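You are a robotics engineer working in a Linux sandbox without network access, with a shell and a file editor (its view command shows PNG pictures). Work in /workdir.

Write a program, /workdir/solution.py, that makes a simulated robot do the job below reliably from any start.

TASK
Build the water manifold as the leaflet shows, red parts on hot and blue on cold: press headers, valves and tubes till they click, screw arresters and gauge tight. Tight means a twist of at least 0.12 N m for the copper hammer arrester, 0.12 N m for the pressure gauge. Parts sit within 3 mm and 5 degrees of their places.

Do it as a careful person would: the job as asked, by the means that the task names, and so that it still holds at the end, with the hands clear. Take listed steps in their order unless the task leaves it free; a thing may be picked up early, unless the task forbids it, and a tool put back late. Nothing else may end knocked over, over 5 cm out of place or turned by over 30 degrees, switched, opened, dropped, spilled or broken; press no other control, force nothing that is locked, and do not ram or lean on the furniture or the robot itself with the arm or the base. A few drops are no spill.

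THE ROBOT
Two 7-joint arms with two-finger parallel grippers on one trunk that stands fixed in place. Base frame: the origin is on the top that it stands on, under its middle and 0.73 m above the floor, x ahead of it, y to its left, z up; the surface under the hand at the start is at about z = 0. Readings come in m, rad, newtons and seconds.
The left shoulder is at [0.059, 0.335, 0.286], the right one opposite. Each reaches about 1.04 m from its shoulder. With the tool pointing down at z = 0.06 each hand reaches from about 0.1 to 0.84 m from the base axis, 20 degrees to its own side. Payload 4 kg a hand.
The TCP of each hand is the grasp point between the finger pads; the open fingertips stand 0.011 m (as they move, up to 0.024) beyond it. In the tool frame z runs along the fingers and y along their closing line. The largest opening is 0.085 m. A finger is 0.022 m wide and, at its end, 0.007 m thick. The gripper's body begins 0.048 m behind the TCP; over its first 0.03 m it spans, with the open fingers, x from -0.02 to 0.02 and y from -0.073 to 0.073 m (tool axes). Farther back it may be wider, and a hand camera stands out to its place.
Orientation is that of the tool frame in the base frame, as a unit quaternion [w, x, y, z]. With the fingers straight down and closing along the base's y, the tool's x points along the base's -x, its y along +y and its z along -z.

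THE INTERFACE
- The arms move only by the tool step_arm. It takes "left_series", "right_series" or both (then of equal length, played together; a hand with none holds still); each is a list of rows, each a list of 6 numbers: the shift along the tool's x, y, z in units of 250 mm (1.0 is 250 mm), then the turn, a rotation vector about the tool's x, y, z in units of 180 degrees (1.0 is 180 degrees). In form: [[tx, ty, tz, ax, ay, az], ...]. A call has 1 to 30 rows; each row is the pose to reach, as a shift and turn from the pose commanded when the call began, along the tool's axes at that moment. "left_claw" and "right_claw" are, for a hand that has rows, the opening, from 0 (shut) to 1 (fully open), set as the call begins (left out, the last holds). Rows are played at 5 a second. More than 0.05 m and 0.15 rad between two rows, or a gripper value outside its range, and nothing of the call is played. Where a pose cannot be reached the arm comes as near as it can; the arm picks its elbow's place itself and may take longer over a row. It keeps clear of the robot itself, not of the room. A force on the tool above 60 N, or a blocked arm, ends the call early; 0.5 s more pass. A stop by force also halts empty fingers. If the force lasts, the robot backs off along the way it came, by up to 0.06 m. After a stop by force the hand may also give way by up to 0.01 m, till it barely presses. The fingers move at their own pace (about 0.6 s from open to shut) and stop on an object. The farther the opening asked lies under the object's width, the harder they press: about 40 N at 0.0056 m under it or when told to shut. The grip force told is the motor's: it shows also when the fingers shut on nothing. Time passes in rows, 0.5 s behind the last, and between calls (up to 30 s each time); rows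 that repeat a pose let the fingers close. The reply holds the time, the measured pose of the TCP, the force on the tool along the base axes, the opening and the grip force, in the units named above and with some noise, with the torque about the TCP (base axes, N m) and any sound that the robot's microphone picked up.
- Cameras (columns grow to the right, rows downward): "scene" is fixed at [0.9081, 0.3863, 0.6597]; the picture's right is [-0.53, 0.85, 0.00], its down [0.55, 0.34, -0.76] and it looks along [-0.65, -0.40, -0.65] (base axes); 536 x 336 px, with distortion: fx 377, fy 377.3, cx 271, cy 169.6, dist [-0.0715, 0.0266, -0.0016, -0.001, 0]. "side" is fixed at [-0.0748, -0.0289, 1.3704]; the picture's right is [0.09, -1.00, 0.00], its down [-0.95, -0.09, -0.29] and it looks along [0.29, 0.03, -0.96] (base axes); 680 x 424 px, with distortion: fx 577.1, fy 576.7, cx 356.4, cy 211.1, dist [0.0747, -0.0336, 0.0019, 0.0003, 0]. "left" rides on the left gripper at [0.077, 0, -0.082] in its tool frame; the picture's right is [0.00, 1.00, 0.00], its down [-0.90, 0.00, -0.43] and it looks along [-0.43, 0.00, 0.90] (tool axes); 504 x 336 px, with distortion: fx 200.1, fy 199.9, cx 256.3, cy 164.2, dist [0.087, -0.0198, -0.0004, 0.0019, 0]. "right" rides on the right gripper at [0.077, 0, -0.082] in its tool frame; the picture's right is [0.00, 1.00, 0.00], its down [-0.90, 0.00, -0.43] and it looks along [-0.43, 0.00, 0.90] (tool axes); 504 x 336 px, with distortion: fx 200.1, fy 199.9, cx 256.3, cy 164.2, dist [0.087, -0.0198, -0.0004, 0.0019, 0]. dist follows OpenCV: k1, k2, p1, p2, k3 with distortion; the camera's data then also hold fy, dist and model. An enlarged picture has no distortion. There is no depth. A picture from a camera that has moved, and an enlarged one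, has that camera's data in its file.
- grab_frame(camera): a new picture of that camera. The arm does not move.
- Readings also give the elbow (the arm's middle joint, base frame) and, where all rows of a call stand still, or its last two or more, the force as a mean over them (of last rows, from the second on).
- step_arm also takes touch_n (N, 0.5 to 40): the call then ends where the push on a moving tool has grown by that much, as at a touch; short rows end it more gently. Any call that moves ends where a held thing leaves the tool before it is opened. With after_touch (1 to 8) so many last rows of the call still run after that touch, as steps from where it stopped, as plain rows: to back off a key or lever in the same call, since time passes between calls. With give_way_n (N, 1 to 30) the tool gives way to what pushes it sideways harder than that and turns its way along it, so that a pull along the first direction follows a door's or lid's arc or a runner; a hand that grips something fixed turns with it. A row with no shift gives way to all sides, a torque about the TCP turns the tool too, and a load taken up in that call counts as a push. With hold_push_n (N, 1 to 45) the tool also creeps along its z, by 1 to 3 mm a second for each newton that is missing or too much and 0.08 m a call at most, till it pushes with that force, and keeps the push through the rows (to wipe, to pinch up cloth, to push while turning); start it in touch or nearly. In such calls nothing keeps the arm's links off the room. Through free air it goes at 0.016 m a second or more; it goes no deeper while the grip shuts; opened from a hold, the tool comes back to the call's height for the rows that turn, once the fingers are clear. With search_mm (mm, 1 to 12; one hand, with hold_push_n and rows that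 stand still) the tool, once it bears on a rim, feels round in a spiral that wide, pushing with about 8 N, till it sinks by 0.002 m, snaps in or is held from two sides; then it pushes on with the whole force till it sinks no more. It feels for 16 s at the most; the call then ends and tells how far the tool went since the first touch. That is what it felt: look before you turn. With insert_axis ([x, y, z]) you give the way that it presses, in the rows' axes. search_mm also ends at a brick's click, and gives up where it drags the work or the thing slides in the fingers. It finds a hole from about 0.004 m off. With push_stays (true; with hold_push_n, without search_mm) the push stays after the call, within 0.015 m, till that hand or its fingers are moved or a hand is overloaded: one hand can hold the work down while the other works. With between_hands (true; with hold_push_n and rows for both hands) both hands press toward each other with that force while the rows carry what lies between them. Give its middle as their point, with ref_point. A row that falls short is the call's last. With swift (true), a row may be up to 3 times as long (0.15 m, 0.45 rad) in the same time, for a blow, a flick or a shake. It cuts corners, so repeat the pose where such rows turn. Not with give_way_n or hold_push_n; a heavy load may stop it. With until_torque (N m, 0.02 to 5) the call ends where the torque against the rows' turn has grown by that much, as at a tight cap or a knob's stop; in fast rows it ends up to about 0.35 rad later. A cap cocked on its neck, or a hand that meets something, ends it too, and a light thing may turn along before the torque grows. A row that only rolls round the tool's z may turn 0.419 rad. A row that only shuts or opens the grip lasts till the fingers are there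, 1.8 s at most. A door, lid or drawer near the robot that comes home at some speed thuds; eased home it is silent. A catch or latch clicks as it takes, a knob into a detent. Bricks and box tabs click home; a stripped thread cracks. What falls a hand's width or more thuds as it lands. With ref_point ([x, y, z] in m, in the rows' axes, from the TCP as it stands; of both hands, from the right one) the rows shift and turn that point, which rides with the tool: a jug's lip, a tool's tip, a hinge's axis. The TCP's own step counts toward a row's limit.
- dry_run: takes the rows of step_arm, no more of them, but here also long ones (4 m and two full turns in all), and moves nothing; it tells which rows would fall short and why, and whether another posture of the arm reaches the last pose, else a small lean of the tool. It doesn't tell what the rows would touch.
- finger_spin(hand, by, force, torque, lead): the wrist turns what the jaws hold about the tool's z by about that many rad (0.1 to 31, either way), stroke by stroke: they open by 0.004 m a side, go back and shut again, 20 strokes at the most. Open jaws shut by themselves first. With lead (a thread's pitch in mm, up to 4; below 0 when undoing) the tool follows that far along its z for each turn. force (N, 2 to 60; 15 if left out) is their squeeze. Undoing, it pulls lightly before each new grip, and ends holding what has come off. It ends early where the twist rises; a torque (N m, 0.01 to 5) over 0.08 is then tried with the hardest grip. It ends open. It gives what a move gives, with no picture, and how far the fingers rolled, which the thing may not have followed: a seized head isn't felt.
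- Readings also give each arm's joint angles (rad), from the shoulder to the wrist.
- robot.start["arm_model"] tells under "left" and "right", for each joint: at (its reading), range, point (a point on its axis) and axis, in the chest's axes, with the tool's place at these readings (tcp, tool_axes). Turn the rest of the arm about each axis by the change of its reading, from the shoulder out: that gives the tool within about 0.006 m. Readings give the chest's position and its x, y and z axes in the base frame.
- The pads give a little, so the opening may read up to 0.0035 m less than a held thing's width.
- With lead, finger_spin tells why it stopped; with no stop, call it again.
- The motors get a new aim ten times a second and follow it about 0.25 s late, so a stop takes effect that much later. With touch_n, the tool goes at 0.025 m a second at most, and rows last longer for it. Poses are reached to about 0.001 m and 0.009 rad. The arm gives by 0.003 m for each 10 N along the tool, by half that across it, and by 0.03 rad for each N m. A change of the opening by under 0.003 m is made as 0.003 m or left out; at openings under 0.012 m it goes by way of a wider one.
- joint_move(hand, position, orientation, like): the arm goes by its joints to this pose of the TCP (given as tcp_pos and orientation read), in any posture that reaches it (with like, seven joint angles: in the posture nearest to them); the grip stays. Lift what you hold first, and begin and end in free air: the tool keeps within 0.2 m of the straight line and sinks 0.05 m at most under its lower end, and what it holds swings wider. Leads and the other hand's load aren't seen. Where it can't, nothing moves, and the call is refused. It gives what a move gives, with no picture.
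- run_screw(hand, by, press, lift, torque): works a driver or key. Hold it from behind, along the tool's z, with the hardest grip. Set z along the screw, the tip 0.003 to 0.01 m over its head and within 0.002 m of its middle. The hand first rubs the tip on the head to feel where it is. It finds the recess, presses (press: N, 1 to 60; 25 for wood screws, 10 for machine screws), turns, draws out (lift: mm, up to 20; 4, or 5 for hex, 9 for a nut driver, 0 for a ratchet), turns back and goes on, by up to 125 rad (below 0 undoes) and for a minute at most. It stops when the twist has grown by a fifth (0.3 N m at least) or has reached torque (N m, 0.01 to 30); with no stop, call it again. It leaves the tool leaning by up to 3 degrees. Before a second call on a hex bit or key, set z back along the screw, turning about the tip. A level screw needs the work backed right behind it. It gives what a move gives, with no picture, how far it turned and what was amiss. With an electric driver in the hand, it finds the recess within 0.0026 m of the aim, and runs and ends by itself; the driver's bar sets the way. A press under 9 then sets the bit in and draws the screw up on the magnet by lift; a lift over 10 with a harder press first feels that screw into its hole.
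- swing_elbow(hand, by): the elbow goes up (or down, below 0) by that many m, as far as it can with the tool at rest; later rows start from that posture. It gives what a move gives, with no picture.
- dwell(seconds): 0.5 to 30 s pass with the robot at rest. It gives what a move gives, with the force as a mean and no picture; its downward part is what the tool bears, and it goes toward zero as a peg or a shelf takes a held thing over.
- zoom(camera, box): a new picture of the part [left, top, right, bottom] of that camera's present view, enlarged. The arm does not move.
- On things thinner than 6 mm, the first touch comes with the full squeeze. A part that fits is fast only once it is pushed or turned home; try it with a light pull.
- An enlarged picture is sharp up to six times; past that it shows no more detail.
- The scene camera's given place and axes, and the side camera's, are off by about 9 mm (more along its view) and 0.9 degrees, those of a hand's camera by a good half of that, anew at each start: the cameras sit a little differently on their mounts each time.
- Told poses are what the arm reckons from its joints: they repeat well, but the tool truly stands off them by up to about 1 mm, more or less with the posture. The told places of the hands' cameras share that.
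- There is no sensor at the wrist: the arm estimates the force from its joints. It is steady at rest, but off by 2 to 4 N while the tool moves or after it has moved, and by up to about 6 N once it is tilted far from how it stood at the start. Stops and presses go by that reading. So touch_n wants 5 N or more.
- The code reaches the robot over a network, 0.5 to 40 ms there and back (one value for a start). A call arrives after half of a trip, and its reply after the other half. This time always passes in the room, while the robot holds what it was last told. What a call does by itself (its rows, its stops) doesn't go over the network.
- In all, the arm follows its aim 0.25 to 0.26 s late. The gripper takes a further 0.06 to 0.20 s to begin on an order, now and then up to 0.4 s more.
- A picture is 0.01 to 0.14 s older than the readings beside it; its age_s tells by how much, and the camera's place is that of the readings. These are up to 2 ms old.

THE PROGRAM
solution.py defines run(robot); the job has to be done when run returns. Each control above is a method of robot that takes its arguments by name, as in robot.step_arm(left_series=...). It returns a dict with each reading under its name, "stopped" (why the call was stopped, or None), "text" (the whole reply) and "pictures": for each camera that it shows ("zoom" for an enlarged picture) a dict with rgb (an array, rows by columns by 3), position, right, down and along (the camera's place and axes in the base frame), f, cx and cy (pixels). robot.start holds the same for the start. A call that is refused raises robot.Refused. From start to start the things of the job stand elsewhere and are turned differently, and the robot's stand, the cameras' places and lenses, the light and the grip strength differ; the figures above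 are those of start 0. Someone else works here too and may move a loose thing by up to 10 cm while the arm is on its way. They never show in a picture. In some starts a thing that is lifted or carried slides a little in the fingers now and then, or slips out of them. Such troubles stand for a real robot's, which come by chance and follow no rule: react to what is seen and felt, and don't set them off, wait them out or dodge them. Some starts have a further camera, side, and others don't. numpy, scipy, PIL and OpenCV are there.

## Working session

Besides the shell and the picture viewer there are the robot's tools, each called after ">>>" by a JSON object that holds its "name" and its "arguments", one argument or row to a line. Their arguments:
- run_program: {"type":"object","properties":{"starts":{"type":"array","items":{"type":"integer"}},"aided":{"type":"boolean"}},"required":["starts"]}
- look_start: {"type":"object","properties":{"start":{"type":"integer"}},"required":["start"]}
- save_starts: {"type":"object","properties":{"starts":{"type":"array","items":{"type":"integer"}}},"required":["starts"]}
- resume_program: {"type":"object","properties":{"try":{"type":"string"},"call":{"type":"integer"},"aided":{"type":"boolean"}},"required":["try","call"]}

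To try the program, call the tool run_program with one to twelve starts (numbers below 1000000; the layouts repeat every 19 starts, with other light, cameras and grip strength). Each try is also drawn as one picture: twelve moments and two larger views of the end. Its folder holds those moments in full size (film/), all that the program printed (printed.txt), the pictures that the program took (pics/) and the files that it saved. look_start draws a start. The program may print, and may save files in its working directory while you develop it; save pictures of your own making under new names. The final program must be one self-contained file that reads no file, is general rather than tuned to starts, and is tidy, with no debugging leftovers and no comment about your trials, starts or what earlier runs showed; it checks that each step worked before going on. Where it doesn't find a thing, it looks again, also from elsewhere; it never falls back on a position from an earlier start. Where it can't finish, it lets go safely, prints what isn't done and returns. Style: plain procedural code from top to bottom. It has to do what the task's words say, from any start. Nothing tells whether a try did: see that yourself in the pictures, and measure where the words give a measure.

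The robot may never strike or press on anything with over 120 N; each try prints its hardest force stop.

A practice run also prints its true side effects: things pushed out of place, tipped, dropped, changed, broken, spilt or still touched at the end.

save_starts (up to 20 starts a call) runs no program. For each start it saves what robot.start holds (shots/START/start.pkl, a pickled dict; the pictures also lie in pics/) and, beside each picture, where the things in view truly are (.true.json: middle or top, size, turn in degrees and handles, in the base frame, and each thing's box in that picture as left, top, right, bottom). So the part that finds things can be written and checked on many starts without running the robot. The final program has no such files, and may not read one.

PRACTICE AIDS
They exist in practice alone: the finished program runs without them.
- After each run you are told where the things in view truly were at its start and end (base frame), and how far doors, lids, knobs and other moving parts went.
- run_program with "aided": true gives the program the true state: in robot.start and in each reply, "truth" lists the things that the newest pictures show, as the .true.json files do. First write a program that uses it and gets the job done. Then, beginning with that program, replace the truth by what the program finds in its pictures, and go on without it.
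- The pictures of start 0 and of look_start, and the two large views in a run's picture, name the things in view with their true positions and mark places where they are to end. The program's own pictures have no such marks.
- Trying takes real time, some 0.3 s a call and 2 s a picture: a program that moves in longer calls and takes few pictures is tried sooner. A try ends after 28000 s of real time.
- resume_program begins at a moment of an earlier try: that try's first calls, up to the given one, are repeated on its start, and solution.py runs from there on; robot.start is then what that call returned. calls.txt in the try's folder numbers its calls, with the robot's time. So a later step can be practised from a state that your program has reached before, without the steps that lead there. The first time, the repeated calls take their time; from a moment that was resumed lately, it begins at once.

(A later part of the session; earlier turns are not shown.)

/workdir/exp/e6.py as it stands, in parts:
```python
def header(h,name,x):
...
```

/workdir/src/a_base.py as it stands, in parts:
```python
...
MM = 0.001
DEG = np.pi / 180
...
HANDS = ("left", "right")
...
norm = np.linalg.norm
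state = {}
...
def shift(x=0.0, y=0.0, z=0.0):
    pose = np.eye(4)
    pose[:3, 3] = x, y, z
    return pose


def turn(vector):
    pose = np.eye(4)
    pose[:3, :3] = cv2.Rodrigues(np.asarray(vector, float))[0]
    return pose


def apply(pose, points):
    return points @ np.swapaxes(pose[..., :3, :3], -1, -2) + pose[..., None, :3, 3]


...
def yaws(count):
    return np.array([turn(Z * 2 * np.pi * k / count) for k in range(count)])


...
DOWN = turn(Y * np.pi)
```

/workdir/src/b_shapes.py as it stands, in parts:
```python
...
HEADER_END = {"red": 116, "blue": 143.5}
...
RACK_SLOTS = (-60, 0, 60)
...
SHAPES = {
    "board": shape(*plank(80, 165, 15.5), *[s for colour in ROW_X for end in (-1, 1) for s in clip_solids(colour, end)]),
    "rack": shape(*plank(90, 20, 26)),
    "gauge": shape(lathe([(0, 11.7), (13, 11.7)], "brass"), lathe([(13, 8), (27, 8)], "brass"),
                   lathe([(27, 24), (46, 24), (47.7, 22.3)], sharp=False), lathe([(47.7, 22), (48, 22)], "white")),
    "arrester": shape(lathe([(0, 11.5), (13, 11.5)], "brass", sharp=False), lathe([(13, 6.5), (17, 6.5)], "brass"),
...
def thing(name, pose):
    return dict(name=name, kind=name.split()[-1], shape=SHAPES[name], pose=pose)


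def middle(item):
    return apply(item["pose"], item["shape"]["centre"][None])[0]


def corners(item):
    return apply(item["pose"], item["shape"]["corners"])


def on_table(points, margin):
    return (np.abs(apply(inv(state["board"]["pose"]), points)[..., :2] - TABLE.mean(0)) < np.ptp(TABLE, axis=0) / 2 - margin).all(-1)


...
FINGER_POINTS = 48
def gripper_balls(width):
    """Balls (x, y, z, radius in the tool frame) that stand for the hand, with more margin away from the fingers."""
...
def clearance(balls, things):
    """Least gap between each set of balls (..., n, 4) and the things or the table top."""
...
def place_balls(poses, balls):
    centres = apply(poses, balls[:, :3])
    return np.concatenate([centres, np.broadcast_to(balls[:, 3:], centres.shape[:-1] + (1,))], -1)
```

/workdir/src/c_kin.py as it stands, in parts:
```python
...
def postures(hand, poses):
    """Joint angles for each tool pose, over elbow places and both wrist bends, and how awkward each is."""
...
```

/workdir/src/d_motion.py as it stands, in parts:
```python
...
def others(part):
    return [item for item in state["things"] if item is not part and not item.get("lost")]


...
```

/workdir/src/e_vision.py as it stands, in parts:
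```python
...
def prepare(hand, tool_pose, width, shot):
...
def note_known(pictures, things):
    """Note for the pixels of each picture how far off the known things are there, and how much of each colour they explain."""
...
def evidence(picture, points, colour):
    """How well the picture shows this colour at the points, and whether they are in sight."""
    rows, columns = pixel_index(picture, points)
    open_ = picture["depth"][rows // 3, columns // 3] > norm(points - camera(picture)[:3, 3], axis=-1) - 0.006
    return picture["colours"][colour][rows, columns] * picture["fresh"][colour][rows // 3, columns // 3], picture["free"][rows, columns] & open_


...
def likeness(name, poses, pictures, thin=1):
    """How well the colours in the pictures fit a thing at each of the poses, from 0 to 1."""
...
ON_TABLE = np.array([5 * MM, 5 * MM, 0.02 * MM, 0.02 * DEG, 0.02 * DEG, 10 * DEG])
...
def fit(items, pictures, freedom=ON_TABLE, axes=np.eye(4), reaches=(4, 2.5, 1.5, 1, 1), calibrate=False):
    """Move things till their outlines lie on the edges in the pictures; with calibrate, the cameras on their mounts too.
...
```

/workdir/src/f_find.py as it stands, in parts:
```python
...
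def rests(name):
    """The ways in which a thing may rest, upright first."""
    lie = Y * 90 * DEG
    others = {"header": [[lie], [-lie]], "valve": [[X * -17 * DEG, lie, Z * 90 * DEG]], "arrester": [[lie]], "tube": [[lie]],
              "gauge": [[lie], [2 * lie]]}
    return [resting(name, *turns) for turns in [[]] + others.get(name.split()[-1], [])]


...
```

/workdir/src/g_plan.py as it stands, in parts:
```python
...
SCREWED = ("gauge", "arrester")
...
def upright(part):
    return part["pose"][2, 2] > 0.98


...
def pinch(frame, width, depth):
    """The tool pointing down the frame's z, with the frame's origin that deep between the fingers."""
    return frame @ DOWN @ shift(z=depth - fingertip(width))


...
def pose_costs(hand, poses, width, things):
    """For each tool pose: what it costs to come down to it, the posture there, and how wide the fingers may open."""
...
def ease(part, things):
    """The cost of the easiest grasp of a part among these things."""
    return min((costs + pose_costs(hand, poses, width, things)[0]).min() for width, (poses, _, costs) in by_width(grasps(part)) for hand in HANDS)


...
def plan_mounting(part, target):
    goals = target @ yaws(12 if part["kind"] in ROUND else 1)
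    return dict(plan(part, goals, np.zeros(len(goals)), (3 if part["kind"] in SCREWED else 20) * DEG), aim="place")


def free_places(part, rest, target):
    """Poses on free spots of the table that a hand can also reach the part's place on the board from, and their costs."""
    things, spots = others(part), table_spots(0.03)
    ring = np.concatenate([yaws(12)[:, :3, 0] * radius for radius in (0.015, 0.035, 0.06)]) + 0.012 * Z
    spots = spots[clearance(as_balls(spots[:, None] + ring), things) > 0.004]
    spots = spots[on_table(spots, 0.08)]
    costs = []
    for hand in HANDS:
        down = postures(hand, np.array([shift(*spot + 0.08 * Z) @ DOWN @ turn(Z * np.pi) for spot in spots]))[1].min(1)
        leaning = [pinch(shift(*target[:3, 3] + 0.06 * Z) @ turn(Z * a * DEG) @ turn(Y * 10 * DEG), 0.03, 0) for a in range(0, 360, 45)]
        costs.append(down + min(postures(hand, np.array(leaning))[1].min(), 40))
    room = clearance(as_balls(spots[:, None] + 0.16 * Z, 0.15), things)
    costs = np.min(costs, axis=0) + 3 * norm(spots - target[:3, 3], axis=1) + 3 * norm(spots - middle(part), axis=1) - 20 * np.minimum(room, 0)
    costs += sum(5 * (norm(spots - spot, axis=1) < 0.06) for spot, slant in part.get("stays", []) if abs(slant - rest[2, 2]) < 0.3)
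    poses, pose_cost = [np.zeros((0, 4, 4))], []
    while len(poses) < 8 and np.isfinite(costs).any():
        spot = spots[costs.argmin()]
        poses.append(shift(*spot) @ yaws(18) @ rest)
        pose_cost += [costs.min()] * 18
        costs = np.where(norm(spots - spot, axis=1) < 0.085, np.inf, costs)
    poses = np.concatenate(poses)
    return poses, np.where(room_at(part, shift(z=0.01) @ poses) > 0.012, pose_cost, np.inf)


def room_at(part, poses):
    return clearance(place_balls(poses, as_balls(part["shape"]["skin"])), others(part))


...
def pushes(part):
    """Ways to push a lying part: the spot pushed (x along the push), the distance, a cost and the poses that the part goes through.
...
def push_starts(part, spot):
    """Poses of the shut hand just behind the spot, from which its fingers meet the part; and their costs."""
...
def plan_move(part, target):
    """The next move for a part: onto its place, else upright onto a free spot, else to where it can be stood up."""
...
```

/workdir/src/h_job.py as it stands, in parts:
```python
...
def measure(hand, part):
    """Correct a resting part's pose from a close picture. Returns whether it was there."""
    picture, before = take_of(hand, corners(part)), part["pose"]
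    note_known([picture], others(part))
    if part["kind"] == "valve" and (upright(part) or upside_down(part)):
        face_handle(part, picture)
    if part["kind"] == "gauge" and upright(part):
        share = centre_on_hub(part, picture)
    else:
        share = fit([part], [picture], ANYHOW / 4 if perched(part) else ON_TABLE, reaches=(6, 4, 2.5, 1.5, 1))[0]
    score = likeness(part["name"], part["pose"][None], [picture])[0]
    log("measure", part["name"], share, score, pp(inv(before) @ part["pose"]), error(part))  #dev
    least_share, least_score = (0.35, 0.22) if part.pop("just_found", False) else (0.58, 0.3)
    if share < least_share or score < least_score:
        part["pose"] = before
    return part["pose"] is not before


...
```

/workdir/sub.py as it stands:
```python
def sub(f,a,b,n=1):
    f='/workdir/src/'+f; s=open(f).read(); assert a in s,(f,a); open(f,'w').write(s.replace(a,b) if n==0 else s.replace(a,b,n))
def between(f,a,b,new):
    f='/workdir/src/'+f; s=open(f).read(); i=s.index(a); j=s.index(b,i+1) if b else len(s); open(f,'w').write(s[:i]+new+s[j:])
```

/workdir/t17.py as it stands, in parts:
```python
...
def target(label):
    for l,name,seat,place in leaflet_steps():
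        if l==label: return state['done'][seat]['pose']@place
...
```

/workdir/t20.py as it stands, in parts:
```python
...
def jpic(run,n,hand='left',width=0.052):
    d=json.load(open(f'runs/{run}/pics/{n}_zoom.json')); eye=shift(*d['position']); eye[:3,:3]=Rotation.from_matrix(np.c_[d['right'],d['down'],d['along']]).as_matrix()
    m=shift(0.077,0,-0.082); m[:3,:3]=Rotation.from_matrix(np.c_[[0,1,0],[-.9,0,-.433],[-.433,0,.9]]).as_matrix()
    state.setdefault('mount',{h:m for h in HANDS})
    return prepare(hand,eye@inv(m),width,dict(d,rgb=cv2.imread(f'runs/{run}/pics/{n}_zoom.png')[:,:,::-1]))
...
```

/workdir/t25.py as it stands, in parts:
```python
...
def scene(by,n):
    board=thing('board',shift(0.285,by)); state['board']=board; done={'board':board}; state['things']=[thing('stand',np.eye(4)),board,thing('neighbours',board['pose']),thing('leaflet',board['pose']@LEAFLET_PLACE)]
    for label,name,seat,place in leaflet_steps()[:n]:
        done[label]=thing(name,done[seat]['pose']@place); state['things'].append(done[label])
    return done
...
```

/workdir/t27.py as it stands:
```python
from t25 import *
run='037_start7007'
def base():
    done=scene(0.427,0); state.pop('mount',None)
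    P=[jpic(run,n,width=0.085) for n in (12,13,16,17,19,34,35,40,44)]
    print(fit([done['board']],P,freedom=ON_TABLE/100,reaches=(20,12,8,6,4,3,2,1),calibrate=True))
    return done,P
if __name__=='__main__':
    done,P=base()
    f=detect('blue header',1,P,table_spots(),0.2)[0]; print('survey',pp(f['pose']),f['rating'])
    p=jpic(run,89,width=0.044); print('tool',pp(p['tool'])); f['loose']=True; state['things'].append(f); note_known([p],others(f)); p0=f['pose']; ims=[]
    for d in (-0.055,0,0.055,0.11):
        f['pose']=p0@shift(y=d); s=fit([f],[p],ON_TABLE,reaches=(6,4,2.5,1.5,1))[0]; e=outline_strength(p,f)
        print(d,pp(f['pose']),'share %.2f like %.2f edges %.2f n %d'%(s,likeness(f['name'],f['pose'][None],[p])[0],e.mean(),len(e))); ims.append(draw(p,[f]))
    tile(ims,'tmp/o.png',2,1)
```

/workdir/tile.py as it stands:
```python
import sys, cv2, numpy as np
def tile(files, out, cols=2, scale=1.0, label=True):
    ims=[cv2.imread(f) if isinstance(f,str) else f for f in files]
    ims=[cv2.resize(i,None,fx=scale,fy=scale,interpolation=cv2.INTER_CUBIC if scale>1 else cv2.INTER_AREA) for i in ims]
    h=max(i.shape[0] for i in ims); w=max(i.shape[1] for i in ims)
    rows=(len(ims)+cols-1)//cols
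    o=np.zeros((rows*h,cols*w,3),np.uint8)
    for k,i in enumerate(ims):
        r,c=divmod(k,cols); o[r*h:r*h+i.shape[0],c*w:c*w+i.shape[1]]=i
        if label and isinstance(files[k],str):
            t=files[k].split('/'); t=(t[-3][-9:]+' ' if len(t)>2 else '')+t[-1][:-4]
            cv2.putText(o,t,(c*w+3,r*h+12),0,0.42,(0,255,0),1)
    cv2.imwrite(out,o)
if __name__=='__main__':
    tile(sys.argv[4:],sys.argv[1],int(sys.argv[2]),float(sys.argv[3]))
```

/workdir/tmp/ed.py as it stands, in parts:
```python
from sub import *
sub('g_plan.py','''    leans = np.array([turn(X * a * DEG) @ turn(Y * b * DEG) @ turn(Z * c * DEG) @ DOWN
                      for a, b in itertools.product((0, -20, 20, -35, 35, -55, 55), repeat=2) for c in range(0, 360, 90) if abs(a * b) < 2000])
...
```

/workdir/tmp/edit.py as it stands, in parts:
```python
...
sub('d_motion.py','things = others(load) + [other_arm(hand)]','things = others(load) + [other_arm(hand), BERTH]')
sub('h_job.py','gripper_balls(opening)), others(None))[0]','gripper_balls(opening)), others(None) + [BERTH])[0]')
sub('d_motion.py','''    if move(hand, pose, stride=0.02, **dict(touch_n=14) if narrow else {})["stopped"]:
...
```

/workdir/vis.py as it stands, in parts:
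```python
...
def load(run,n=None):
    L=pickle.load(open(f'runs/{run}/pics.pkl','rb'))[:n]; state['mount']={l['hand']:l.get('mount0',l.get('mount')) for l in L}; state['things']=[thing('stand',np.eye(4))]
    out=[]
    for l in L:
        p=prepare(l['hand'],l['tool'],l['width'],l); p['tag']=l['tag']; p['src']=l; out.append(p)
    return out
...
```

View /workdir/tmp/o.png

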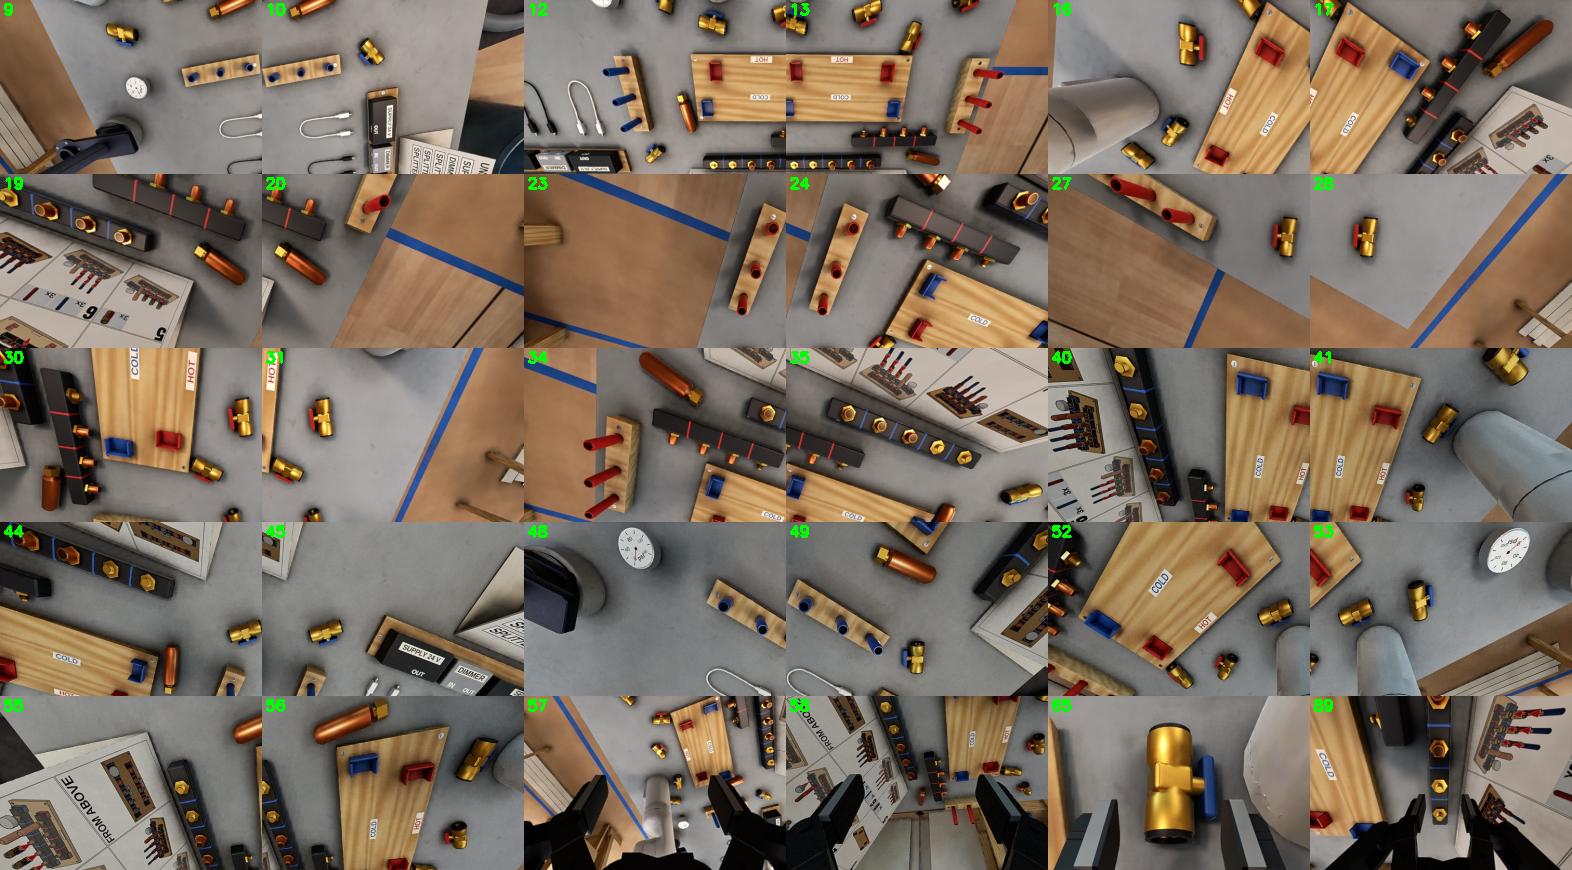

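```bash
cd /workdir; sed -i "s/{n}_zoom/{n:03d}_zoom/g" t20.py; python t27.py
```

```text
[np.float64(0.8219653179190751)]
survey (488.0 406.8 0.0 | 1.7 0.0 0.0) 0.47357676242974595
tool (487.8 406.9 92.7 | 91.7 -0.3 -179.9)
-0.055 (485.2 349.6 0.0 | 4.3 0.0 0.0) share 0.50 like 0.50 edges 0.56 n 386
0 (483.8 404.9 0.0 | 5.1 0.0 0.0) share 0.47 like 0.50 edges 0.47 n 396
0.055 (477.2 459.4 0.0 | 2.7 -0.0 0.0) share 0.60 like 0.85 edges 0.92 n 316
0.11 (474.9 514.4 0.0 | 2.2 0.0 0.0) share 0.90 like 0.75 edges 0.93 n 210
```

```bash
cd /workdir; grep -h "measure [a-z]* header" runs/*/log.txt | awk '{print $4,$6,$7}' | sort -k3 -n | awk '{a[NR]=$0} END{for(i=1;i<=12;i++)print a[i]; print NR; print a[int(NR/2)]}'; ls -d runs/*/pics.pkl | wc -l; ls -d runs/*/pics.pkl | tail -40 | tr '\n' ' '; cat t24.py | head -30
```

```text
blue 0.608 (1.0
blue 0.636 (0.8
blue 0.721 (0.4
blue 0.729 (-0.5
red 0.617 (-0.3
red 0.620 (1.1
red 0.637 (0.7
red 0.648 (0.7
red 0.263 0.065
red 0.224 0.102
blue 0.281 0.104
red 0.233 0.106
204
red 0.927 0.764
89
runs/025_start5011/pics.pkl runs/025_start5012/pics.pkl runs/025_start5013/pics.pkl runs/025_start5014/pics.pkl runs/025_start5015/pics.pkl runs/025_start5016/pics.pkl runs/025_start5017/pics.pkl runs/025_start5018/pics.pkl runs/025_start5019/pics.pkl runs/025_start5022/pics.pkl runs/026_start5012/pics.pkl runs/026_start5015/pics.pkl runs/026_start5017/pics.pkl runs/026_start5023/pics.pkl runs/026_start5024/pics.pkl runs/026_start5025/pics.pkl runs/026_start5028/pics.pkl runs/026_start5029/pics.pkl runs/026_start5031/pics.pkl runs/026_start5034/pics.pkl runs/026_start5050/pics.pkl runs/026_start5053/pics.pkl runs/027_start5031/pics.pkl runs/028_start5012/pics.pkl runs/029_start5026/pics.pkl runs/029_start5027/pics.pkl runs/029_start5030/pics.pkl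 runs/029_start5032/pics.pkl runs/029_start5033/pics.pkl runs/029_start5035/pics.pkl runs/029_start5066/pics.pkl runs/029_start5067/pics.pkl runs/029_start5069/pics.pkl runs/029_start5072/pics.pkl runs/029_start5088/pics.pkl runs/029_start5091/pics.pkl runs/030_start5033/pics.pkl runs/031_start5069/pics.pkl runs/032_start5069/pics.pkl runs/033_start5069/pics.pkl exec(open('/workdir/vis.py').read())
import time
def P(x,y,z,a,b,c):
    T=shift(x*MM,y*MM,z*MM); T[:3,:3]=Rotation.from_euler('ZYX',[a,b,c],degrees=True).as_matrix(); return T
for by in (0.027,0.427):
    board=thing('board',shift(0.285,by)); state['board']=board; done={'board':board}; state['things']=[thing('stand',np.eye(4)),board,thing('neighbours',board['pose']),thing('leaflet',board['pose']@LEAFLET_PLACE)]
    for label,name,seat,place in leaflet_steps()[:11]:
        done[label]=thing(name,done[seat]['pose']@place); state['things'].append(done[label])
    v=done['red valve 3']; target=v['pose']; v['loose']=True
    for pose in (P(238.2,92.1,120.8,162.5,-2.1,162.3),P(241.5,110,63.8,166.5,-2.7,-12.9),P(241.5,110,60,175,-2,-7),P(241,104,118,175,-2,173)):
        v.update(pose=shift(y=by-0.027)@pose,perched=True,detours=[])
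        t=time.time(); m=plan_move(v,target)
        print(by,pp(v['pose']),m.get('by'),m.get('hand'),round(m['cost'],1),m.get('width'),'grasp' in m and (pp(m['grasp']),pp(m['goal'])),round(time.time()-t,1))
    v.update(pose=target@END_OVER_END['valve'],perched=False,detours=[])
    m=plan_move(v,target); rest=as_it_rests(v); v['hold']=m['hold']; v['pose']=shift(z=0.035)@v['pose']
    goals,costs=free_places(v,rest,v['pose']); pc=pose_costs(m['hand'],goals@v['hold'],0.038,others(v))[0]
    print('put away upside down',(rest@v['hold'])[2,2].round(2),np.isfinite(costs+pc).sum(),pp(goals[(costs+pc).argmin()]))
```

```bash
cd /workdir; cat > t28.py <<'E'
exec(open('/workdir/vis.py').read())
runs=[r.split('/')[1] for r in sorted(glob.glob('runs/02[4-9]*/pics.pkl'))][int(sys.argv[1])::2]
for run in runs:
    L=pickle.load(open(f'runs/{run}/pics.pkl','rb'))
    for n,l in enumerate(L):
        if not 0.02<l['width']<0.05 or any(h is not None for _,_,h in l['known']): continue
        T=[thing(nm,p) for nm,p,h in l['known']]
        near=min([t for t in T if t['kind'] in('header','valve','tube','gauge','arrester')],key=lambda t:norm((middle(t)-l['tool'][:3,3]-0.04*l['tool'][:3,2])),default=None)
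        if near is None or near['kind']!='header' or norm(middle(near)-l['tool'][:3,3])>0.1 or near['pose'][2,3]>0.0175: continue
        for t in T:
            if t['kind']=='rack': t['shape']=SHAPES['rack']
        state['things']=T; state['board']=T[1]; state['mount']={h:l['mount'] for h in HANDS}
        p=prepare(l['hand'],l['tool'],l['width'],l); note_known([p],others(near))
        s=fit([near],[p],ON_TABLE,reaches=(6,4,2.5,1.5,1))[0]
        sc=likeness(near['name'],np.array([near['pose']@shift(y=0.055*k) for k in (-2,-1,0,1,2)]),[p])
        print(run,n,near['name'][:4],'up' if upright(near) else 'ly','%.2f'%s,sc.round(2),'margin %.2f'%(sc[2]-max(sc[1],sc[3])),flush=True)
E
(python t28.py 0 > tmp/a.txt & python t28.py 1 > tmp/b.txt; wait); cat tmp/a.txt tmp/b.txt | sort -k12 -t' ' | awk '{print $NF, $0}' | sort -n | cut -d' ' -f2- | head -40; cat tmp/a.txt tmp/b.txt | wc -l
```

```text
029_start5088 42 red  up 0.87 [0.38 0.67 0.67 0.75 0.62] margin -0.08
026_start5017 30 blue up 0.20 [0.2  0.18 0.13 0.16 0.17] margin -0.05
025_start5003 28 blue up 0.33 [0.27 0.19 0.15 0.19 0.13] margin -0.04
025_start5017 76 blue up 0.44 [0.29 0.24 0.26 0.3  0.45] margin -0.04
029_start5026 30 blue up 0.28 [0.17 0.12 0.1  0.13 0.16] margin -0.03
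025_start5022 28 blue up 0.86 [0.69 0.76 0.75 0.7  0.61] margin -0.02
026_start5023 30 blue up 0.90 [0.67 0.77 0.75 0.71 0.57] margin -0.02
025_start5016 28 blue up 0.89 [0.71 0.76 0.75 0.72 0.59] margin -0.01
029_start5067 34 red  ly 0.22 [0.14 0.1  0.1  0.11 0.1 ] margin -0.00
025_start5010 30 blue up 0.90 [0.52 0.6  0.78 0.78 0.64] margin 0.00
026_start5015 32 blue up 0.89 [0.53 0.63 0.75 0.74 0.61] margin 0.00
026_start5034 32 blue up 0.86 [0.67 0.72 0.73 0.65 0.57] margin 0.00
026_start5053 34 red  up 0.82 [0.5  0.65 0.8  0.8  0.78] margin 0.00
025_start5011 28 blue up 0.86 [0.67 0.7  0.75 0.74 0.56] margin 0.01
025_start5013 28 blue up 0.86 [0.45 0.54 0.77 0.76 0.55] margin 0.01
026_start5017 37 blue up 0.91 [0.48 0.58 0.76 0.76 0.59] margin 0.01
026_start5028 30 blue up 0.92 [0.64 0.73 0.74 0.7  0.66] margin 0.01
029_start5091 32 blue up 0.90 [0.54 0.54 0.76 0.75 0.6 ] margin 0.01
025_start5003 35 blue up 0.88 [0.49 0.55 0.79 0.77 0.56] margin 0.02
025_start5012 28 blue up 0.86 [0.51 0.56 0.73 0.71 0.49] margin 0.02
026_start5025 32 blue up 0.89 [0.54 0.58 0.79 0.77 0.69] margin 0.02
029_start5026 37 blue up 0.86 [0.46 0.52 0.74 0.71 0.53] margin 0.02
026_start5012 30 blue up 0.87 [0.51 0.59 0.74 0.71 0.52] margin 0.03
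026_start5050 30 blue up 0.87 [0.57 0.67 0.77 0.74 0.62] margin 0.03
029_start5027 30 blue up 0.86 [0.7  0.72 0.76 0.73 0.61] margin 0.03
029_start5066 30 blue up 0.90 [0.69 0.76 0.79 0.74 0.59] margin 0.03
025_start5019 28 blue up 0.89 [0.47 0.53 0.78 0.73 0.6 ] margin 0.04
026_start5015 34 red  up 0.81 [0.54 0.69 0.85 0.81 0.8 ] margin 0.04
029_start5067 32 blue up 0.87 [0.48 0.59 0.74 0.7  0.63] margin 0.04
025_start5015 32 red  up 0.79 [0.54 0.66 0.83 0.79 0.77] margin 0.05
025_start5018 30 red  up 0.85 [0.59 0.65 0.8  0.76 0.73] margin 0.05
026_start5024 30 blue up 0.88 [0.49 0.61 0.77 0.73 0.57] margin 0.05
026_start5050 33 red  up 0.87 [0.43 0.63 0.74 0.7  0.54] margin 0.05
029_start5030 30 blue up 0.91 [0.5  0.55 0.78 0.73 0.55] margin 0.05
029_start5032 30 blue up 0.86 [0.5  0.69 0.8  0.75 0.6 ] margin 0.05
029_start5088 32 blue up 0.82 [0.45 0.6  0.72 0.67 0.61] margin 0.05
025_start5014 28 blue up 0.92 [0.45 0.55 0.78 0.71 0.65] margin 0.06
025_start5015 30 blue up 0.88 [0.73 0.78 0.84 0.74 0.61] margin 0.06
026_start5031 30 blue up 0.88 [0.46 0.57 0.77 0.71 0.56] margin 0.06
026_start5053 32 blue up 0.82 [0.47 0.5  0.68 0.62 0.48] margin 0.06
87
```

```bash
cd /workdir; python - <<'E'
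s=open('t28.py').read()
a=s.index("        sc=likeness"); 
s=s[:a]+'''        if s<0.5: continue
        p0=near['pose']; out=[]
        for k in (0,-1,1):
            near['pose']=p0@shift(y=0.055*k); out.append(ends(near,p))
        print(run,n,near['name'][:4],'up' if upright(near) else 'ly','%.2f'%s,np.array(out).round(2).tolist(),'%.2f %.2f'%(min(out[0]),max(min(out[1]),min(out[2]))),flush=True)
'''
s=s.replace("runs=[","""def ends(header,picture):
    end=HEADER_END[header['name'].split()[0]]
    points=np.array([[(x,side*(end-back),z) for x in (-12,12) for z in (3,27) for back in range(3,50,2)] for side in (-1,1)])*MM
    dark,seen=evidence(picture,apply(header['pose'],points),'dark')
    return ((dark*seen).sum(1)+2)/(seen.sum(1)+4)
runs=[""")
open('t28.py','w').write(s)
E
(python t28.py 0 > tmp/a.txt & python t28.py 1 > tmp/b.txt; wait); cat tmp/a.txt tmp/b.txt | awk '{print $(NF-1), $0}' | sort -n | cut -d' ' -f2- | head -12; echo; cat tmp/a.txt tmp/b.txt | awk '{print $NF, $0}' | sort -rn | cut -d' ' -f2- | head -40
```

```text
026_start5031 33 red  up 0.88 [[0.27, 0.73], [0.02, 0.71], [0.56, 0.26]] 0.27 0.26
029_start5069 33 red  up 0.87 [[0.31, 0.74], [0.03, 0.7], [0.51, 0.5]] 0.31 0.50
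026_start5050 33 red  up 0.87 [[0.35, 0.74], [0.03, 0.72], [0.57, 0.22]] 0.35 0.22
026_start5012 33 red  up 0.88 [[0.37, 0.7], [0.08, 0.72], [0.62, 0.33]] 0.37 0.33
029_start5067 41 red  ly 0.90 [[0.92, 0.39], [0.38, 0.77], [0.93, 0.15]] 0.39 0.38
025_start5012 31 red  up 0.87 [[0.4, 0.73], [0.07, 0.72], [0.63, 0.33]] 0.40 0.33
029_start5088 42 red  up 0.87 [[0.42, 0.57], [0.07, 0.68], [0.59, 0.5]] 0.42 0.50
029_start5088 35 red  up 0.86 [[0.43, 0.67], [0.11, 0.68], [0.59, 0.18]] 0.43 0.18
026_start5028 32 red  up 0.90 [[0.47, 0.68], [0.5, 0.62], [0.62, 0.24]] 0.47 0.50
029_start5027 33 red  up 0.91 [[0.62, 0.49], [0.34, 0.58], [0.57, 0.5]] 0.49 0.50
029_start5067 49 red  up 0.92 [[0.51, 0.71], [0.5, 0.63], [0.69, 0.41]] 0.51 0.50
029_start5067 42 red  up 0.91 [[0.52, 0.75], [0.5, 0.62], [0.67, 0.26]] 0.52 0.50

026_start5034 34 red  up 0.77 [[0.66, 0.68], [0.77, 0.68], [0.61, 0.64]] 0.66 0.68
029_start5072 34 red  up 0.80 [[0.77, 0.74], [0.54, 0.75], [0.67, 0.76]] 0.74 0.67
029_start5091 34 red  up 0.77 [[0.62, 0.67], [0.65, 0.73], [0.61, 0.8]] 0.62 0.65
029_start5027 32 red  ly 0.78 [[0.76, 0.62], [0.7, 0.64], [0.74, 0.25]] 0.62 0.64
029_start5035 30 blue up 0.85 [[0.79, 0.86], [0.66, 0.63], [0.62, 0.5]] 0.79 0.63
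026_start5015 34 red  up 0.81 [[0.62, 0.65], [0.32, 0.69], [0.62, 0.8]] 0.62 0.62
025_start5015 32 red  up 0.79 [[0.64, 0.65], [0.36, 0.73], [0.62, 0.75]] 0.64 0.62
026_start5029 32 blue up 0.88 [[0.89, 0.69], [0.5, 0.67], [0.63, 0.61]] 0.69 0.61
026_start5053 34 red  up 0.82 [[0.57, 0.67], [0.55, 0.64], [0.58, 0.89]] 0.57 0.58
025_start5019 30 red  up 0.90 [[0.69, 0.74], [0.29, 0.66], [0.57, 0.61]] 0.69 0.57
029_start5035 32 red  up 0.85 [[0.63, 0.68], [0.5, 0.64], [0.63, 0.54]] 0.63 0.54
026_start5023 30 blue up 0.90 [[0.75, 0.72], [0.5, 0.65], [0.65, 0.51]] 0.72 0.51
029_start5091 32 blue up 0.90 [[0.74, 0.93], [0.47, 0.67], [0.6, 0.5]] 0.74 0.50
029_start5088 42 red  up 0.87 [[0.42, 0.57], [0.07, 0.68], [0.59, 0.5]] 0.42 0.50
029_start5088 32 blue up 0.82 [[0.72, 0.54], [0.39, 0.59], [0.57, 0.5]] 0.54 0.50
029_start5072 32 blue up 0.87 [[0.76, 0.89], [0.35, 0.7], [0.66, 0.5]] 0.76 0.50
029_start5069 33 red  up 0.87 [[0.31, 0.74], [0.03, 0.7], [0.51, 0.5]] 0.31 0.50
029_start5069 30 blue up 0.87 [[0.84, 0.71], [0.5, 0.69], [0.63, 0.18]] 0.71 0.50
029_start5067 49 red  up 0.92 [[0.51, 0.71], [0.5, 0.63], [0.69, 0.41]] 0.51 0.50
029_start5067 42 red  up 0.91 [[0.52, 0.75], [0.5, 0.62], [0.67, 0.26]] 0.52 0.50
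029_start5067 32 blue up 0.87 [[0.69, 0.6], [0.4, 0.65], [0.63, 0.5]] 0.60 0.50
029_start5066 32 red  up 0.83 [[0.68, 0.67], [0.5, 0.57], [0.58, 0.3]] 0.67 0.50
029_start5066 30 blue up 0.90 [[0.89, 0.68], [0.5, 0.63], [0.65, 0.33]] 0.68 0.50
029_start5033 32 red  up 0.85 [[0.67, 0.7], [0.5, 0.58], [0.62, 0.29]] 0.67 0.50
029_start5033 30 blue up 0.88 [[0.76, 0.71], [0.5, 0.62], [0.6, 0.31]] 0.71 0.50
029_start5032 30 blue up 0.86 [[0.76, 0.63], [0.4, 0.7], [0.65, 0.5]] 0.63 0.50
029_start5030 32 red  up 0.88 [[0.62, 0.69], [0.5, 0.64], [0.65, 0.27]] 0.62 0.50
029_start5030 30 blue up 0.91 [[0.72, 0.93], [0.26, 0.68], [0.65, 0.5]] 0.72 0.50
029_start5027 33 red  up 0.91 [[0.62, 0.49], [0.34, 0.58], [0.57, 0.5]] 0.49 0.50
029_start5027 30 blue up 0.86 [[0.67, 0.71], [0.5, 0.62], [0.58, 0.09]] 0.67 0.50
029_start5026 39 red  up 0.89 [[0.63, 0.67], [0.5, 0.61], [0.62, 0.2]] 0.63 0.50
029_start5026 37 blue up 0.86 [[0.69, 0.83], [0.21, 0.63], [0.64, 0.5]] 0.69 0.50
026_start5053 32 blue up 0.82 [[0.7, 0.92], [0.29, 0.68], [0.65, 0.5]] 0.70 0.50
026_start5050 30 blue up 0.87 [[0.69, 0.76], [0.29, 0.63], [0.59, 0.5]] 0.69 0.50
026_start5034 32 blue up 0.86 [[0.77, 0.71], [0.5, 0.67], [0.63, 0.17]] 0.71 0.50
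026_start5031 30 blue up 0.88 [[0.71, 0.83], [0.22, 0.61], [0.64, 0.5]] 0.71 0.50
026_start5028 32 red  up 0.90 [[0.47, 0.68], [0.5, 0.62], [0.62, 0.24]] 0.47 0.50
026_start5028 30 blue up 0.92 [[0.53, 0.67], [0.5, 0.61], [0.56, 0.2]] 0.53 0.50
026_start5025 34 red  up 0.89 [[0.66, 0.63], [0.39, 0.58], [0.56, 0.5]] 0.63 0.50
026_start5025 32 blue up 0.89 [[0.67, 0.7], [0.23, 0.63], [0.6, 0.5]] 0.67 0.50
```

```bash
cd /workdir; grep -H "measure [a-z]* header" runs/02[3-9]*/log.txt | tr -d '()' | awk '{d=sqrt($9*$9+$10*$10+$11*$11); if($7>0.5) printf "%.1f %s %s %s %s %s yaw %s %s %s\n", d,$1,$2,$5,$7,$8,$13,$14,$15}' | sort -rn | awk 'NR<=14{print} END{print NR}'; grep -H "measure [a-z]* header" runs/02[3-9]*/log.txt | head -2
```

```text
2.0 runs/023_start16/log.txt: 51 blue 0.817 0.801 yaw 0.1 0.0 -0.0
1.6 runs/029_start5066/log.txt: 52 blue 0.903 0.789 yaw -0.0 0.0 0.0
1.5 runs/029_start5088/log.txt: 57 blue 0.822 0.725 yaw 0.0 0.0 -0.0
1.5 runs/023_start16/log.txt: 68 red 0.867 0.835 yaw -0.0 0.0 -0.0
1.2 runs/025_start5010/log.txt: 96 red 0.869 0.849 yaw -0.2 -0.0 -0.0
1.2 runs/025_start5010/log.txt: 76 red 0.713 0.721 yaw 0.0 0.0 -0.1
1.1 runs/029_start5066/log.txt: 72 red 0.834 0.812 yaw -0.2 0.0 -0.0
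1.1 runs/026_start5015/log.txt: 82 red 0.813 0.854 yaw 0.0 0.0 0.0
1.1 runs/025_start5019/log.txt: 51 blue 0.895 0.777 yaw 0.1 0.0 -0.0
1.1 runs/023_start8/log.txt: 47 blue 0.873 0.828 yaw 0.1 0.0 -0.0
1.1 runs/023_start5/log.txt: 118 red 0.811 0.738 yaw 0.0 0.0 -0.1
1.0 runs/029_start5032/log.txt: 54 blue 0.863 0.796 yaw 0.2 0.0 -0.0
1.0 runs/029_start5026/log.txt: 80 red 0.886 0.846 yaw -0.2 0.0 0.0
1.0 runs/026_start5015/log.txt: 63 blue 0.894 0.745 yaw 0.3 0.0 -0.0
107
runs/023_start1/log.txt:  51  122.2 measure blue header 0.892 0.754 (-0.5 -0.2 0.0 | 0.2 0.0 -0.0) E[-0.4 -0.4 -0.5 y-90 t0 z[0, 51]]
runs/023_start1/log.txt:  69  154.9 measure red header 0.886 0.821 (-0.3 0.0 0.0 | 0.0 0.0 -0.0) E[-0.0 0.1 -0.5 y-86 t0 z[0, 51]]
```

```bash
cd /workdir; PYTHONPATH=. python - <<'E'
from sub import *
sub('h_job.py','''    least_share, least_score = (0.35, 0.22) if part.pop("just_found", False) else (0.58, 0.3)
    if share < least_share or score < least_score:
''','''    # A header's ports repeat: one that someone has moved could seem to fit a whole port further along.
    moved = part["kind"] == "header" and norm(corners(part) - apply(before, part["shape"]["corners"]), axis=1).max() > 0.0035
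    if (share < 0.35 or score < 0.22) if part.pop("just_found", False) else (share < 0.58 or score < 0.3 or moved):
''')
E
cat > t29.py <<'E'
from t25 import *
by,y,n=float(sys.argv[1]),float(sys.argv[2]),int(sys.argv[3])
done=scene(by,n); label=list(done)[-1]; part=done[label]; target=part['pose']; part['loose']=True
part['pose']=shift(0.1966,by+y)@turn(Z*np.pi/2)@rests(part['name'])[1]
things=others(part); least = min(room_at(part, part["pose"][None])[0], 0) - 0.002
for spot, distance, cost, course in pushes(part):
    if room_at(part, np.array(course)).min() < least or not on_table(apply(course[-1], part["shape"]["centre"][None]), 0.05)[0]: continue
    way=spot[:3,0]*distance; e=ease(dict(part,pose=course[-1]),things); starts,extras=push_starts(part,spot)
    line='%s d%.0f ease %.1f starts %d'%(spot[:2,0].round(1),distance*1000,e,len(starts))
    if len(starts):
      for hand in HANDS:
        ok=np.ones(len(starts),bool); line+=' '+hand
        for share in [0]+list(np.arange(distance,0,-0.03)/distance):
            ok&=np.isfinite(pose_costs(hand,shift(*share*way)@starts,0,things if share else things+[part])[0]); line+=' %d'%ok.sum()
    print(line)
E
python t29.py 0.027 0.03 17 & python t29.py 0.227 0.0 17 > tmp/b.txt; wait; echo; cat tmp/b.txt
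```

```text
[0. 1.] d18 ease inf starts 7 left 5 2 right 2 0
[0. 1.] d35 ease inf starts 7 left 5 0 0 right 2 0 0
[0. 1.] d60 ease inf starts 7 left 5 1 0 right 2 2 0
[0. 1.] d100 ease inf starts 7 left 5 0 0 0 0 right 2 2 0 0 0
[0. 1.] d160 ease 0.1 starts 7 left 5 0 0 0 0 0 0 right 2 0 0 0 0 0 0
[0. 1.] d230 ease 0.1 starts 7 left 5 1 1 0 0 0 0 0 0 right 2 0 0 0 0 0 0 0 0
[-1.  0.] d18 ease inf starts 0
[-1.  0.] d35 ease 1.8 starts 0
[-1.  0.] d60 ease 0.1 starts 0
[-1.  0.] d100 ease 0.2 starts 0
[-0. -1.] d18 ease inf starts 32 left 1 1 right 9 7
[-0. -1.] d35 ease inf starts 32 left 1 0 0 right 9 3 3
[-0. -1.] d60 ease inf starts 32 left 1 0 0 right 9 1 1
[-0. -1.] d100 ease inf starts 32 left 1 0 0 0 0 right 9 1 1 1 1
[-0. -1.] d160 ease inf starts 32 left 1 0 0 0 0 0 0 right 9 0 0 0 0 0 0
[-0. -1.] d230 ease 0.1 starts 32 left 1 1 1 1 0 0 0 0 0 right 9 0 0 0 0 0 0 0 0

[0. 1.] d18 ease inf starts 24 left 5 1 right 7 3
[0. 1.] d35 ease inf starts 24 left 5 0 0 right 7 1 1
[0. 1.] d60 ease inf starts 24 left 5 0 0 right 7 0 0
[0. 1.] d100 ease inf starts 24 left 5 0 0 0 0 right 7 0 0 0 0
[0. 1.] d160 ease 0.7 starts 24 left 5 0 0 0 0 0 0 right 7 0 0 0 0 0 0
[0. 1.] d230 ease 0.1 starts 24 left 5 0 0 0 0 0 0 0 0 right 7 0 0 0 0 0 0 0 0
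[-1.  0.] d18 ease inf starts 0
[-1.  0.] d35 ease 3.3 starts 0
[-1.  0.] d60 ease 0.1 starts 0
[-1.  0.] d100 ease 0.2 starts 0
[-1.  0.] d160 ease 1.1 starts 0
[-0. -1.] d18 ease inf starts 5 left 0 0 right 1 1
[-0. -1.] d35 ease inf starts 5 left 0 0 0 right 1 1 1
[-0. -1.] d60 ease inf starts 5 left 0 0 0 right 1 1 1
[-0. -1.] d100 ease inf starts 5 left 0 0 0 0 0 right 1 1 1 1 1
[-0. -1.] d160 ease 1.6 starts 5 left 0 0 0 0 0 0 0 right 1 0 0 0 0 0 0
[-0. -1.] d230 ease 0.1 starts 5 left 0 0 0 0 0 0 0 0 0 right 1 0 0 0 0 0 0 0 0
```

```bash
cd /workdir; cat > t30.py <<'E'
from t25 import *
by,y,n=float(sys.argv[1]),float(sys.argv[2]),int(sys.argv[3])
done=scene(by,n); label=list(done)[-1]; part=done[label]; target=part['pose']; part['loose']=True
things=others(part)+[BERTH]
ys=np.arange(-0.2,0.21,0.02)+by
for a in (0,5,10,15,20,28,35):
  for h in range(4):
   for b in (0,-20,20):
    R=turn(Y*-a*DEG)@turn(X*b*DEG)@yaws(4)[h]@DOWN; pts=apply(R,gripper_balls(0)[:FINGER_POINTS,:3]); low=pts[pts[:,2]<pts[:,2].min()+0.0125]
    poses=np.array([shift(0.203-low[:,0].max(),yy,0.004-pts[:,2].min())@R for yy in ys])
    c=clearance(place_balls(poses,gripper_balls(0)),things)>0.0012
    if c.sum()>15: print(a,h,b,''.join('.#'[int(k)] for k in c),*[''.join('.#'[int(k)] for k in np.isfinite(postures(hand,poses)[1]).any(1))+' '+''.join('.#'[int(k)] for k in np.isfinite(pose_costs(hand,poses,0,things)[0])) for hand in HANDS])
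E
python t30.py 0.027 0.03 17 & python t30.py 0.227 0.0 17 > tmp/b.txt; wait; echo; cat tmp/b.txt
```

```text
(no output)
```

```bash
cd /workdir; sed -i 's/c.sum()>15/c.sum()>10/' t30.py; python t30.py 0.027 0.03 17 & python t30.py 0.227 0.0 17 > tmp/b.txt; wait; echo; cat tmp/b.txt
```

```text
0 2 0 #####..........###### ################..... #####..........#..... ..################### ..###..........######
5 0 0 ####..........####### ###############...... ####..........#...... ...################## ...#..........#######
5 2 0 #####..........###### ###############...... #####................ ...################## ...##..........######
10 0 0 #####.......########. ###############...... #####.......###...... ....################# ....#.......########.
10 0 20 ..#####.......####### ####################. ..#####.......######. .........############ ..............#######
10 2 0 ####..........####### ###############...... ####..........#...... ....################# ..............#######
15 0 0 ######......########. ##############....... ######......##....... ....################# ....##......########.
15 0 20 ...#####......####### ###################.. ...#####......#####.. ..........########### ..............#######
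20 0 0 ######......########. ##############....... ####........##....... ....################# ....##........######.
20 1 0 ######.......#..####. ##############....... ####................. ....################# ....##..........####.
20 2 0 ####.........#######. ##############....... ####.........#....... ....################# ..............######.
28 0 0 #####........#######. ##############....... .............#....... .....################ .....................
28 1 0 #####........#######. ##############....... ..................... .....################ ...................#.
28 2 0 #####........#######. ##############....... .............#....... .....################ .....................
28 3 0 #####........######.. ##############....... ##................... .....################ .....................
35 1 0 #####.........######. ##############....... ..................... ....################# ...................#.

0 2 0 #####..........###### ######............... #####................ ##################... #####..........##....
```

```bash
cd /workdir; cat > t31.py <<'E'
from t25 import *
def code(m): return 'NONE' if m['cost']>100 else '%s%.0f%s'%(m['hand'][0].upper(),m['cost'],{'place':'','push':'P','table':'>' if m['goal'][2,2]>0.9 else '~'}[m['aim']])
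rng=np.random.default_rng(int(sys.argv[1]))
for _ in range(int(sys.argv[2])):
    by=0.427; n=5
    done=scene(by,n); label=list(done)[-1]; part=done[label]; target=part['pose']; state['things'].pop(); state.pop('hand',None)
    for colour,side in (('red',1),('blue',-1)):
        rack=dict(thing(colour+' rack',shift(0.3,by+side*0.315)),shape=SHAPES['rack']); state['things'].append(rack)
        for x in RACK_SLOTS: state['things'].append(dict(thing(colour+' tube',rack['pose']@shift(x*MM,0,0.006)),loose=True))
    part['loose']=True; state['things'].append(part); rest=rests(part['name'])[1]
    while True:
        part['pose']=shift(rng.uniform(0.1,0.5),by+rng.uniform(-0.3,0.3))@turn(Z*rng.uniform(0,7))@rest
        if room_at(part,part['pose'][None])[0]>0.002: break
    line=[]; t0=time.time()
    for _ in range(6):
        m=plan_move(part,target); line.append(str((middle(part)[:2]*1000).round())+code(m))
        if upright(part): line.append('{%s}'%code(plan_mounting(part,target)))
        if m['cost']>100 or m['aim']=='place': break
        part['pose']=m['goal']; state['hand']=m['hand']
    print(by,label,' '.join(line),'%.0fs'%(time.time()-t0),flush=True)
E
python t31.py 1 10 & python t31.py 2 10 > tmp/b.txt; wait; echo; cat tmp/b.txt
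```

```text
0.427 hot arrester [431. 373.]L7~ [435. 467.]L2> [435. 467.]L1 {L1} 6s
0.427 hot arrester [111. 579.]L6> [135. 587.]L1 {L1} 1s
0.427 hot arrester [281. 207.]R3> [195. 197.]R13> {NONE} [195. 197.]R17> {NONE} [195. 197.]R21> {NONE} [195. 197.]R26> {NONE} [195. 197.]R30> {NONE} 10s
0.427 hot arrester [211. 223.]L3> [195. 197.]R14> {NONE} [195. 197.]R17> {NONE} [195. 197.]R21> {NONE} [195. 197.]R26> {NONE} [195. 197.]R30> {NONE} 10s
0.427 hot arrester [306. 197.]L5> [435. 227.]L1 {L1} 2s
0.427 hot arrester [116. 444.]L8~ [135. 587.]L2> [135. 587.]L1 {L1} 3s
0.427 hot arrester [125. 512.]L3> [135. 587.]L1 {L1} 1s
0.427 hot arrester [159. 619.]L6> [135. 587.]L1 {L1} 1s
0.427 hot arrester [415. 242.]L2> [435. 227.]L1 {L1} 3s
0.427 hot arrester [177. 176.]L4> [195. 197.]R14> {NONE} [195. 197.]R17> {NONE} [195. 197.]R21> {NONE} [195. 197.]R26> {NONE} [195. 197.]R30> {NONE} 10s

0.427 hot arrester [137. 487.]R3> [435. 497.]L2 {L2} 2s
0.427 hot arrester [175. 160.]R5> [195.  17.]L2 {L2} 2s
0.427 hot arrester [304. 662.]L2> [435. 617.]L1 {L1} 1s
0.427 hot arrester [227. 682.]L3> [135. 587.]L1 {L1} 1s
0.427 hot arrester [378. 191.]L2> [435. 227.]L1 {L1} 3s
0.427 hot arrester [181. 658.]L4> [135. 587.]L1 {L1} 2s
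0.427 hot arrester [440. 514.]L3> [435. 497.]L1 {L1} 2s
0.427 hot arrester [275. 662.]L3> [135. 587.]L1 {L1} 1s
0.427 hot arrester [432. 426.]L2> [435. 467.]L1 {L1} 3s
0.427 hot arrester [140. 150.]L3> [135. 167.]R14> {NONE} [135. 167.]R17> {NONE} [135. 167.]R21> {NONE} [135. 167.]R26> {NONE} [135. 167.]R30> {NONE} 12s
```

```bash
cd /workdir; PYTHONPATH=. python - <<'E'
from sub import *
sub('g_plan.py','''    costs = []
    for hand in HANDS:
        down = postures(hand, np.array([shift(*spot + 0.08 * Z) @ DOWN @ turn(Z * np.pi) for spot in spots]))[1].min(1)
        leaning = [pinch(shift(*target[:3, 3] + 0.06 * Z) @ turn(Z * a * DEG) @ turn(Y * 10 * DEG), 0.03, 0) for a in range(0, 360, 45)]
        costs.append(down + min(postures(hand, np.array(leaning))[1].min(), 40))
''','''    height, lean = (0.08, 0) if part["kind"] in SCREWED else (0.06, 10 * DEG)
    mounting, costs = pinch(shift(*target[:3, 3] + height * Z) @ yaws(8) @ turn(Y * lean), 0.03, 0), []
    for hand in HANDS:
        down = postures(hand, np.array([shift(*spot + 0.08 * Z) @ DOWN @ turn(Z * np.pi) for spot in spots]))[1].min(1)
        costs.append(down + min(postures(hand, mounting)[1].min(), 40))
''')
E
python t31.py 1 10 & python t31.py 2 10 > tmp/b.txt; wait; echo; cat tmp/b.txt; cat t4.py
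```

```text
0.427 hot arrester [431. 373.]L8~ [435. 467.]L3> [435. 467.]L1 {L1} 6s
0.427 hot arrester [111. 579.]L7> [135. 587.]L1 {L1} 1s
0.427 hot arrester [281. 207.]R4> [195. 197.]R14> {NONE} [195. 197.]R18> {NONE} [195. 197.]R22> {NONE} [195. 197.]R27> {NONE} [195. 197.]R31> {NONE} 10s
0.427 hot arrester [211. 223.]L4> [195. 197.]R15> {NONE} [195. 197.]R18> {NONE} [195. 197.]R22> {NONE} [195. 197.]R27> {NONE} [195. 197.]R31> {NONE} 10s
0.427 hot arrester [306. 197.]L6> [435. 227.]L1 {L1} 2s
0.427 hot arrester [116. 444.]L9~ [135. 587.]L3> [135. 587.]L1 {L1} 3s
0.427 hot arrester [125. 512.]L4> [135. 587.]L1 {L1} 1s
0.427 hot arrester [159. 619.]L7> [135. 587.]L1 {L1} 1s
0.427 hot arrester [415. 242.]L3> [435. 227.]L1 {L1} 3s
0.427 hot arrester [177. 176.]L5> [195. 197.]R15> {NONE} [195. 197.]R18> {NONE} [195. 197.]R22> {NONE} [195. 197.]R27> {NONE} [195. 197.]R31> {NONE} 10s

0.427 hot arrester [137. 487.]R4> [195. 197.]R14> {NONE} [195. 197.]R18> {NONE} [195. 197.]R22> {NONE} [195. 197.]R27> {NONE} [195. 197.]R31> {NONE} 10s
0.427 hot arrester [175. 160.]R6> [195.  17.]L2 {L2} 1s
0.427 hot arrester [304. 662.]L4> [435. 617.]L1 {L1} 1s
0.427 hot arrester [227. 682.]L4> [135. 587.]L1 {L1} 1s
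0.427 hot arrester [378. 191.]L3> [435. 227.]L1 {L1} 3s
0.427 hot arrester [181. 658.]L5> [135. 587.]L1 {L1} 2s
0.427 hot arrester [440. 514.]L4> [435. 497.]L1 {L1} 2s
0.427 hot arrester [275. 662.]L4> [135. 587.]L1 {L1} 1s
0.427 hot arrester [432. 426.]L3> [435. 467.]L1 {L1} 3s
0.427 hot arrester [140. 150.]L4> [135. 167.]R15> {NONE} [135. 167.]R18> {NONE} [135. 167.]R22> {NONE} [135. 167.]R27> {NONE} [135. 167.]R31> {NONE} 11s
exec(open('/workdir/vis.py').read())
exec(open('/workdir/tmp/world.py').read())
def code(m): return 'NONE' if m['cost']>100 else '%s%.0f%s'%(m['hand'][0].upper(),m['cost'],{'place':'','push':'P','table':'>' if m['goal'][2,2]>0.9 else '~'}[m['aim']])
def carry_out(part,m,seat):
    line.append(part['name'][0]+part['kind'][0]+code(m)); part['pose']=m['goal']; state['hand']=m['hand']; part['loose']=m['aim']!='place'
snap=lambda *a:0
if __name__=='__main__':
  for s in map(int,sys.argv[1:]):
    world(s); state.pop('hand',None); line=[]; t0=time.time(); done={'board':state['board']}
    make_room(leaflet_steps()); line.append('|')
    for label,name,seat,place in leaflet_steps():
        try: done[label]=mount(name,done[seat],place)
        except Trouble as e:
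            line.append('FAIL(%s)'%label*any(t.get('loose') and t['name']==name for t in state['things'])); done[label]=thing(name,done[seat]['pose']@place); state['things'].append(done[label])
    print(s,' '.join(line),'%.0fs'%(time.time()-t0),flush=True)
```

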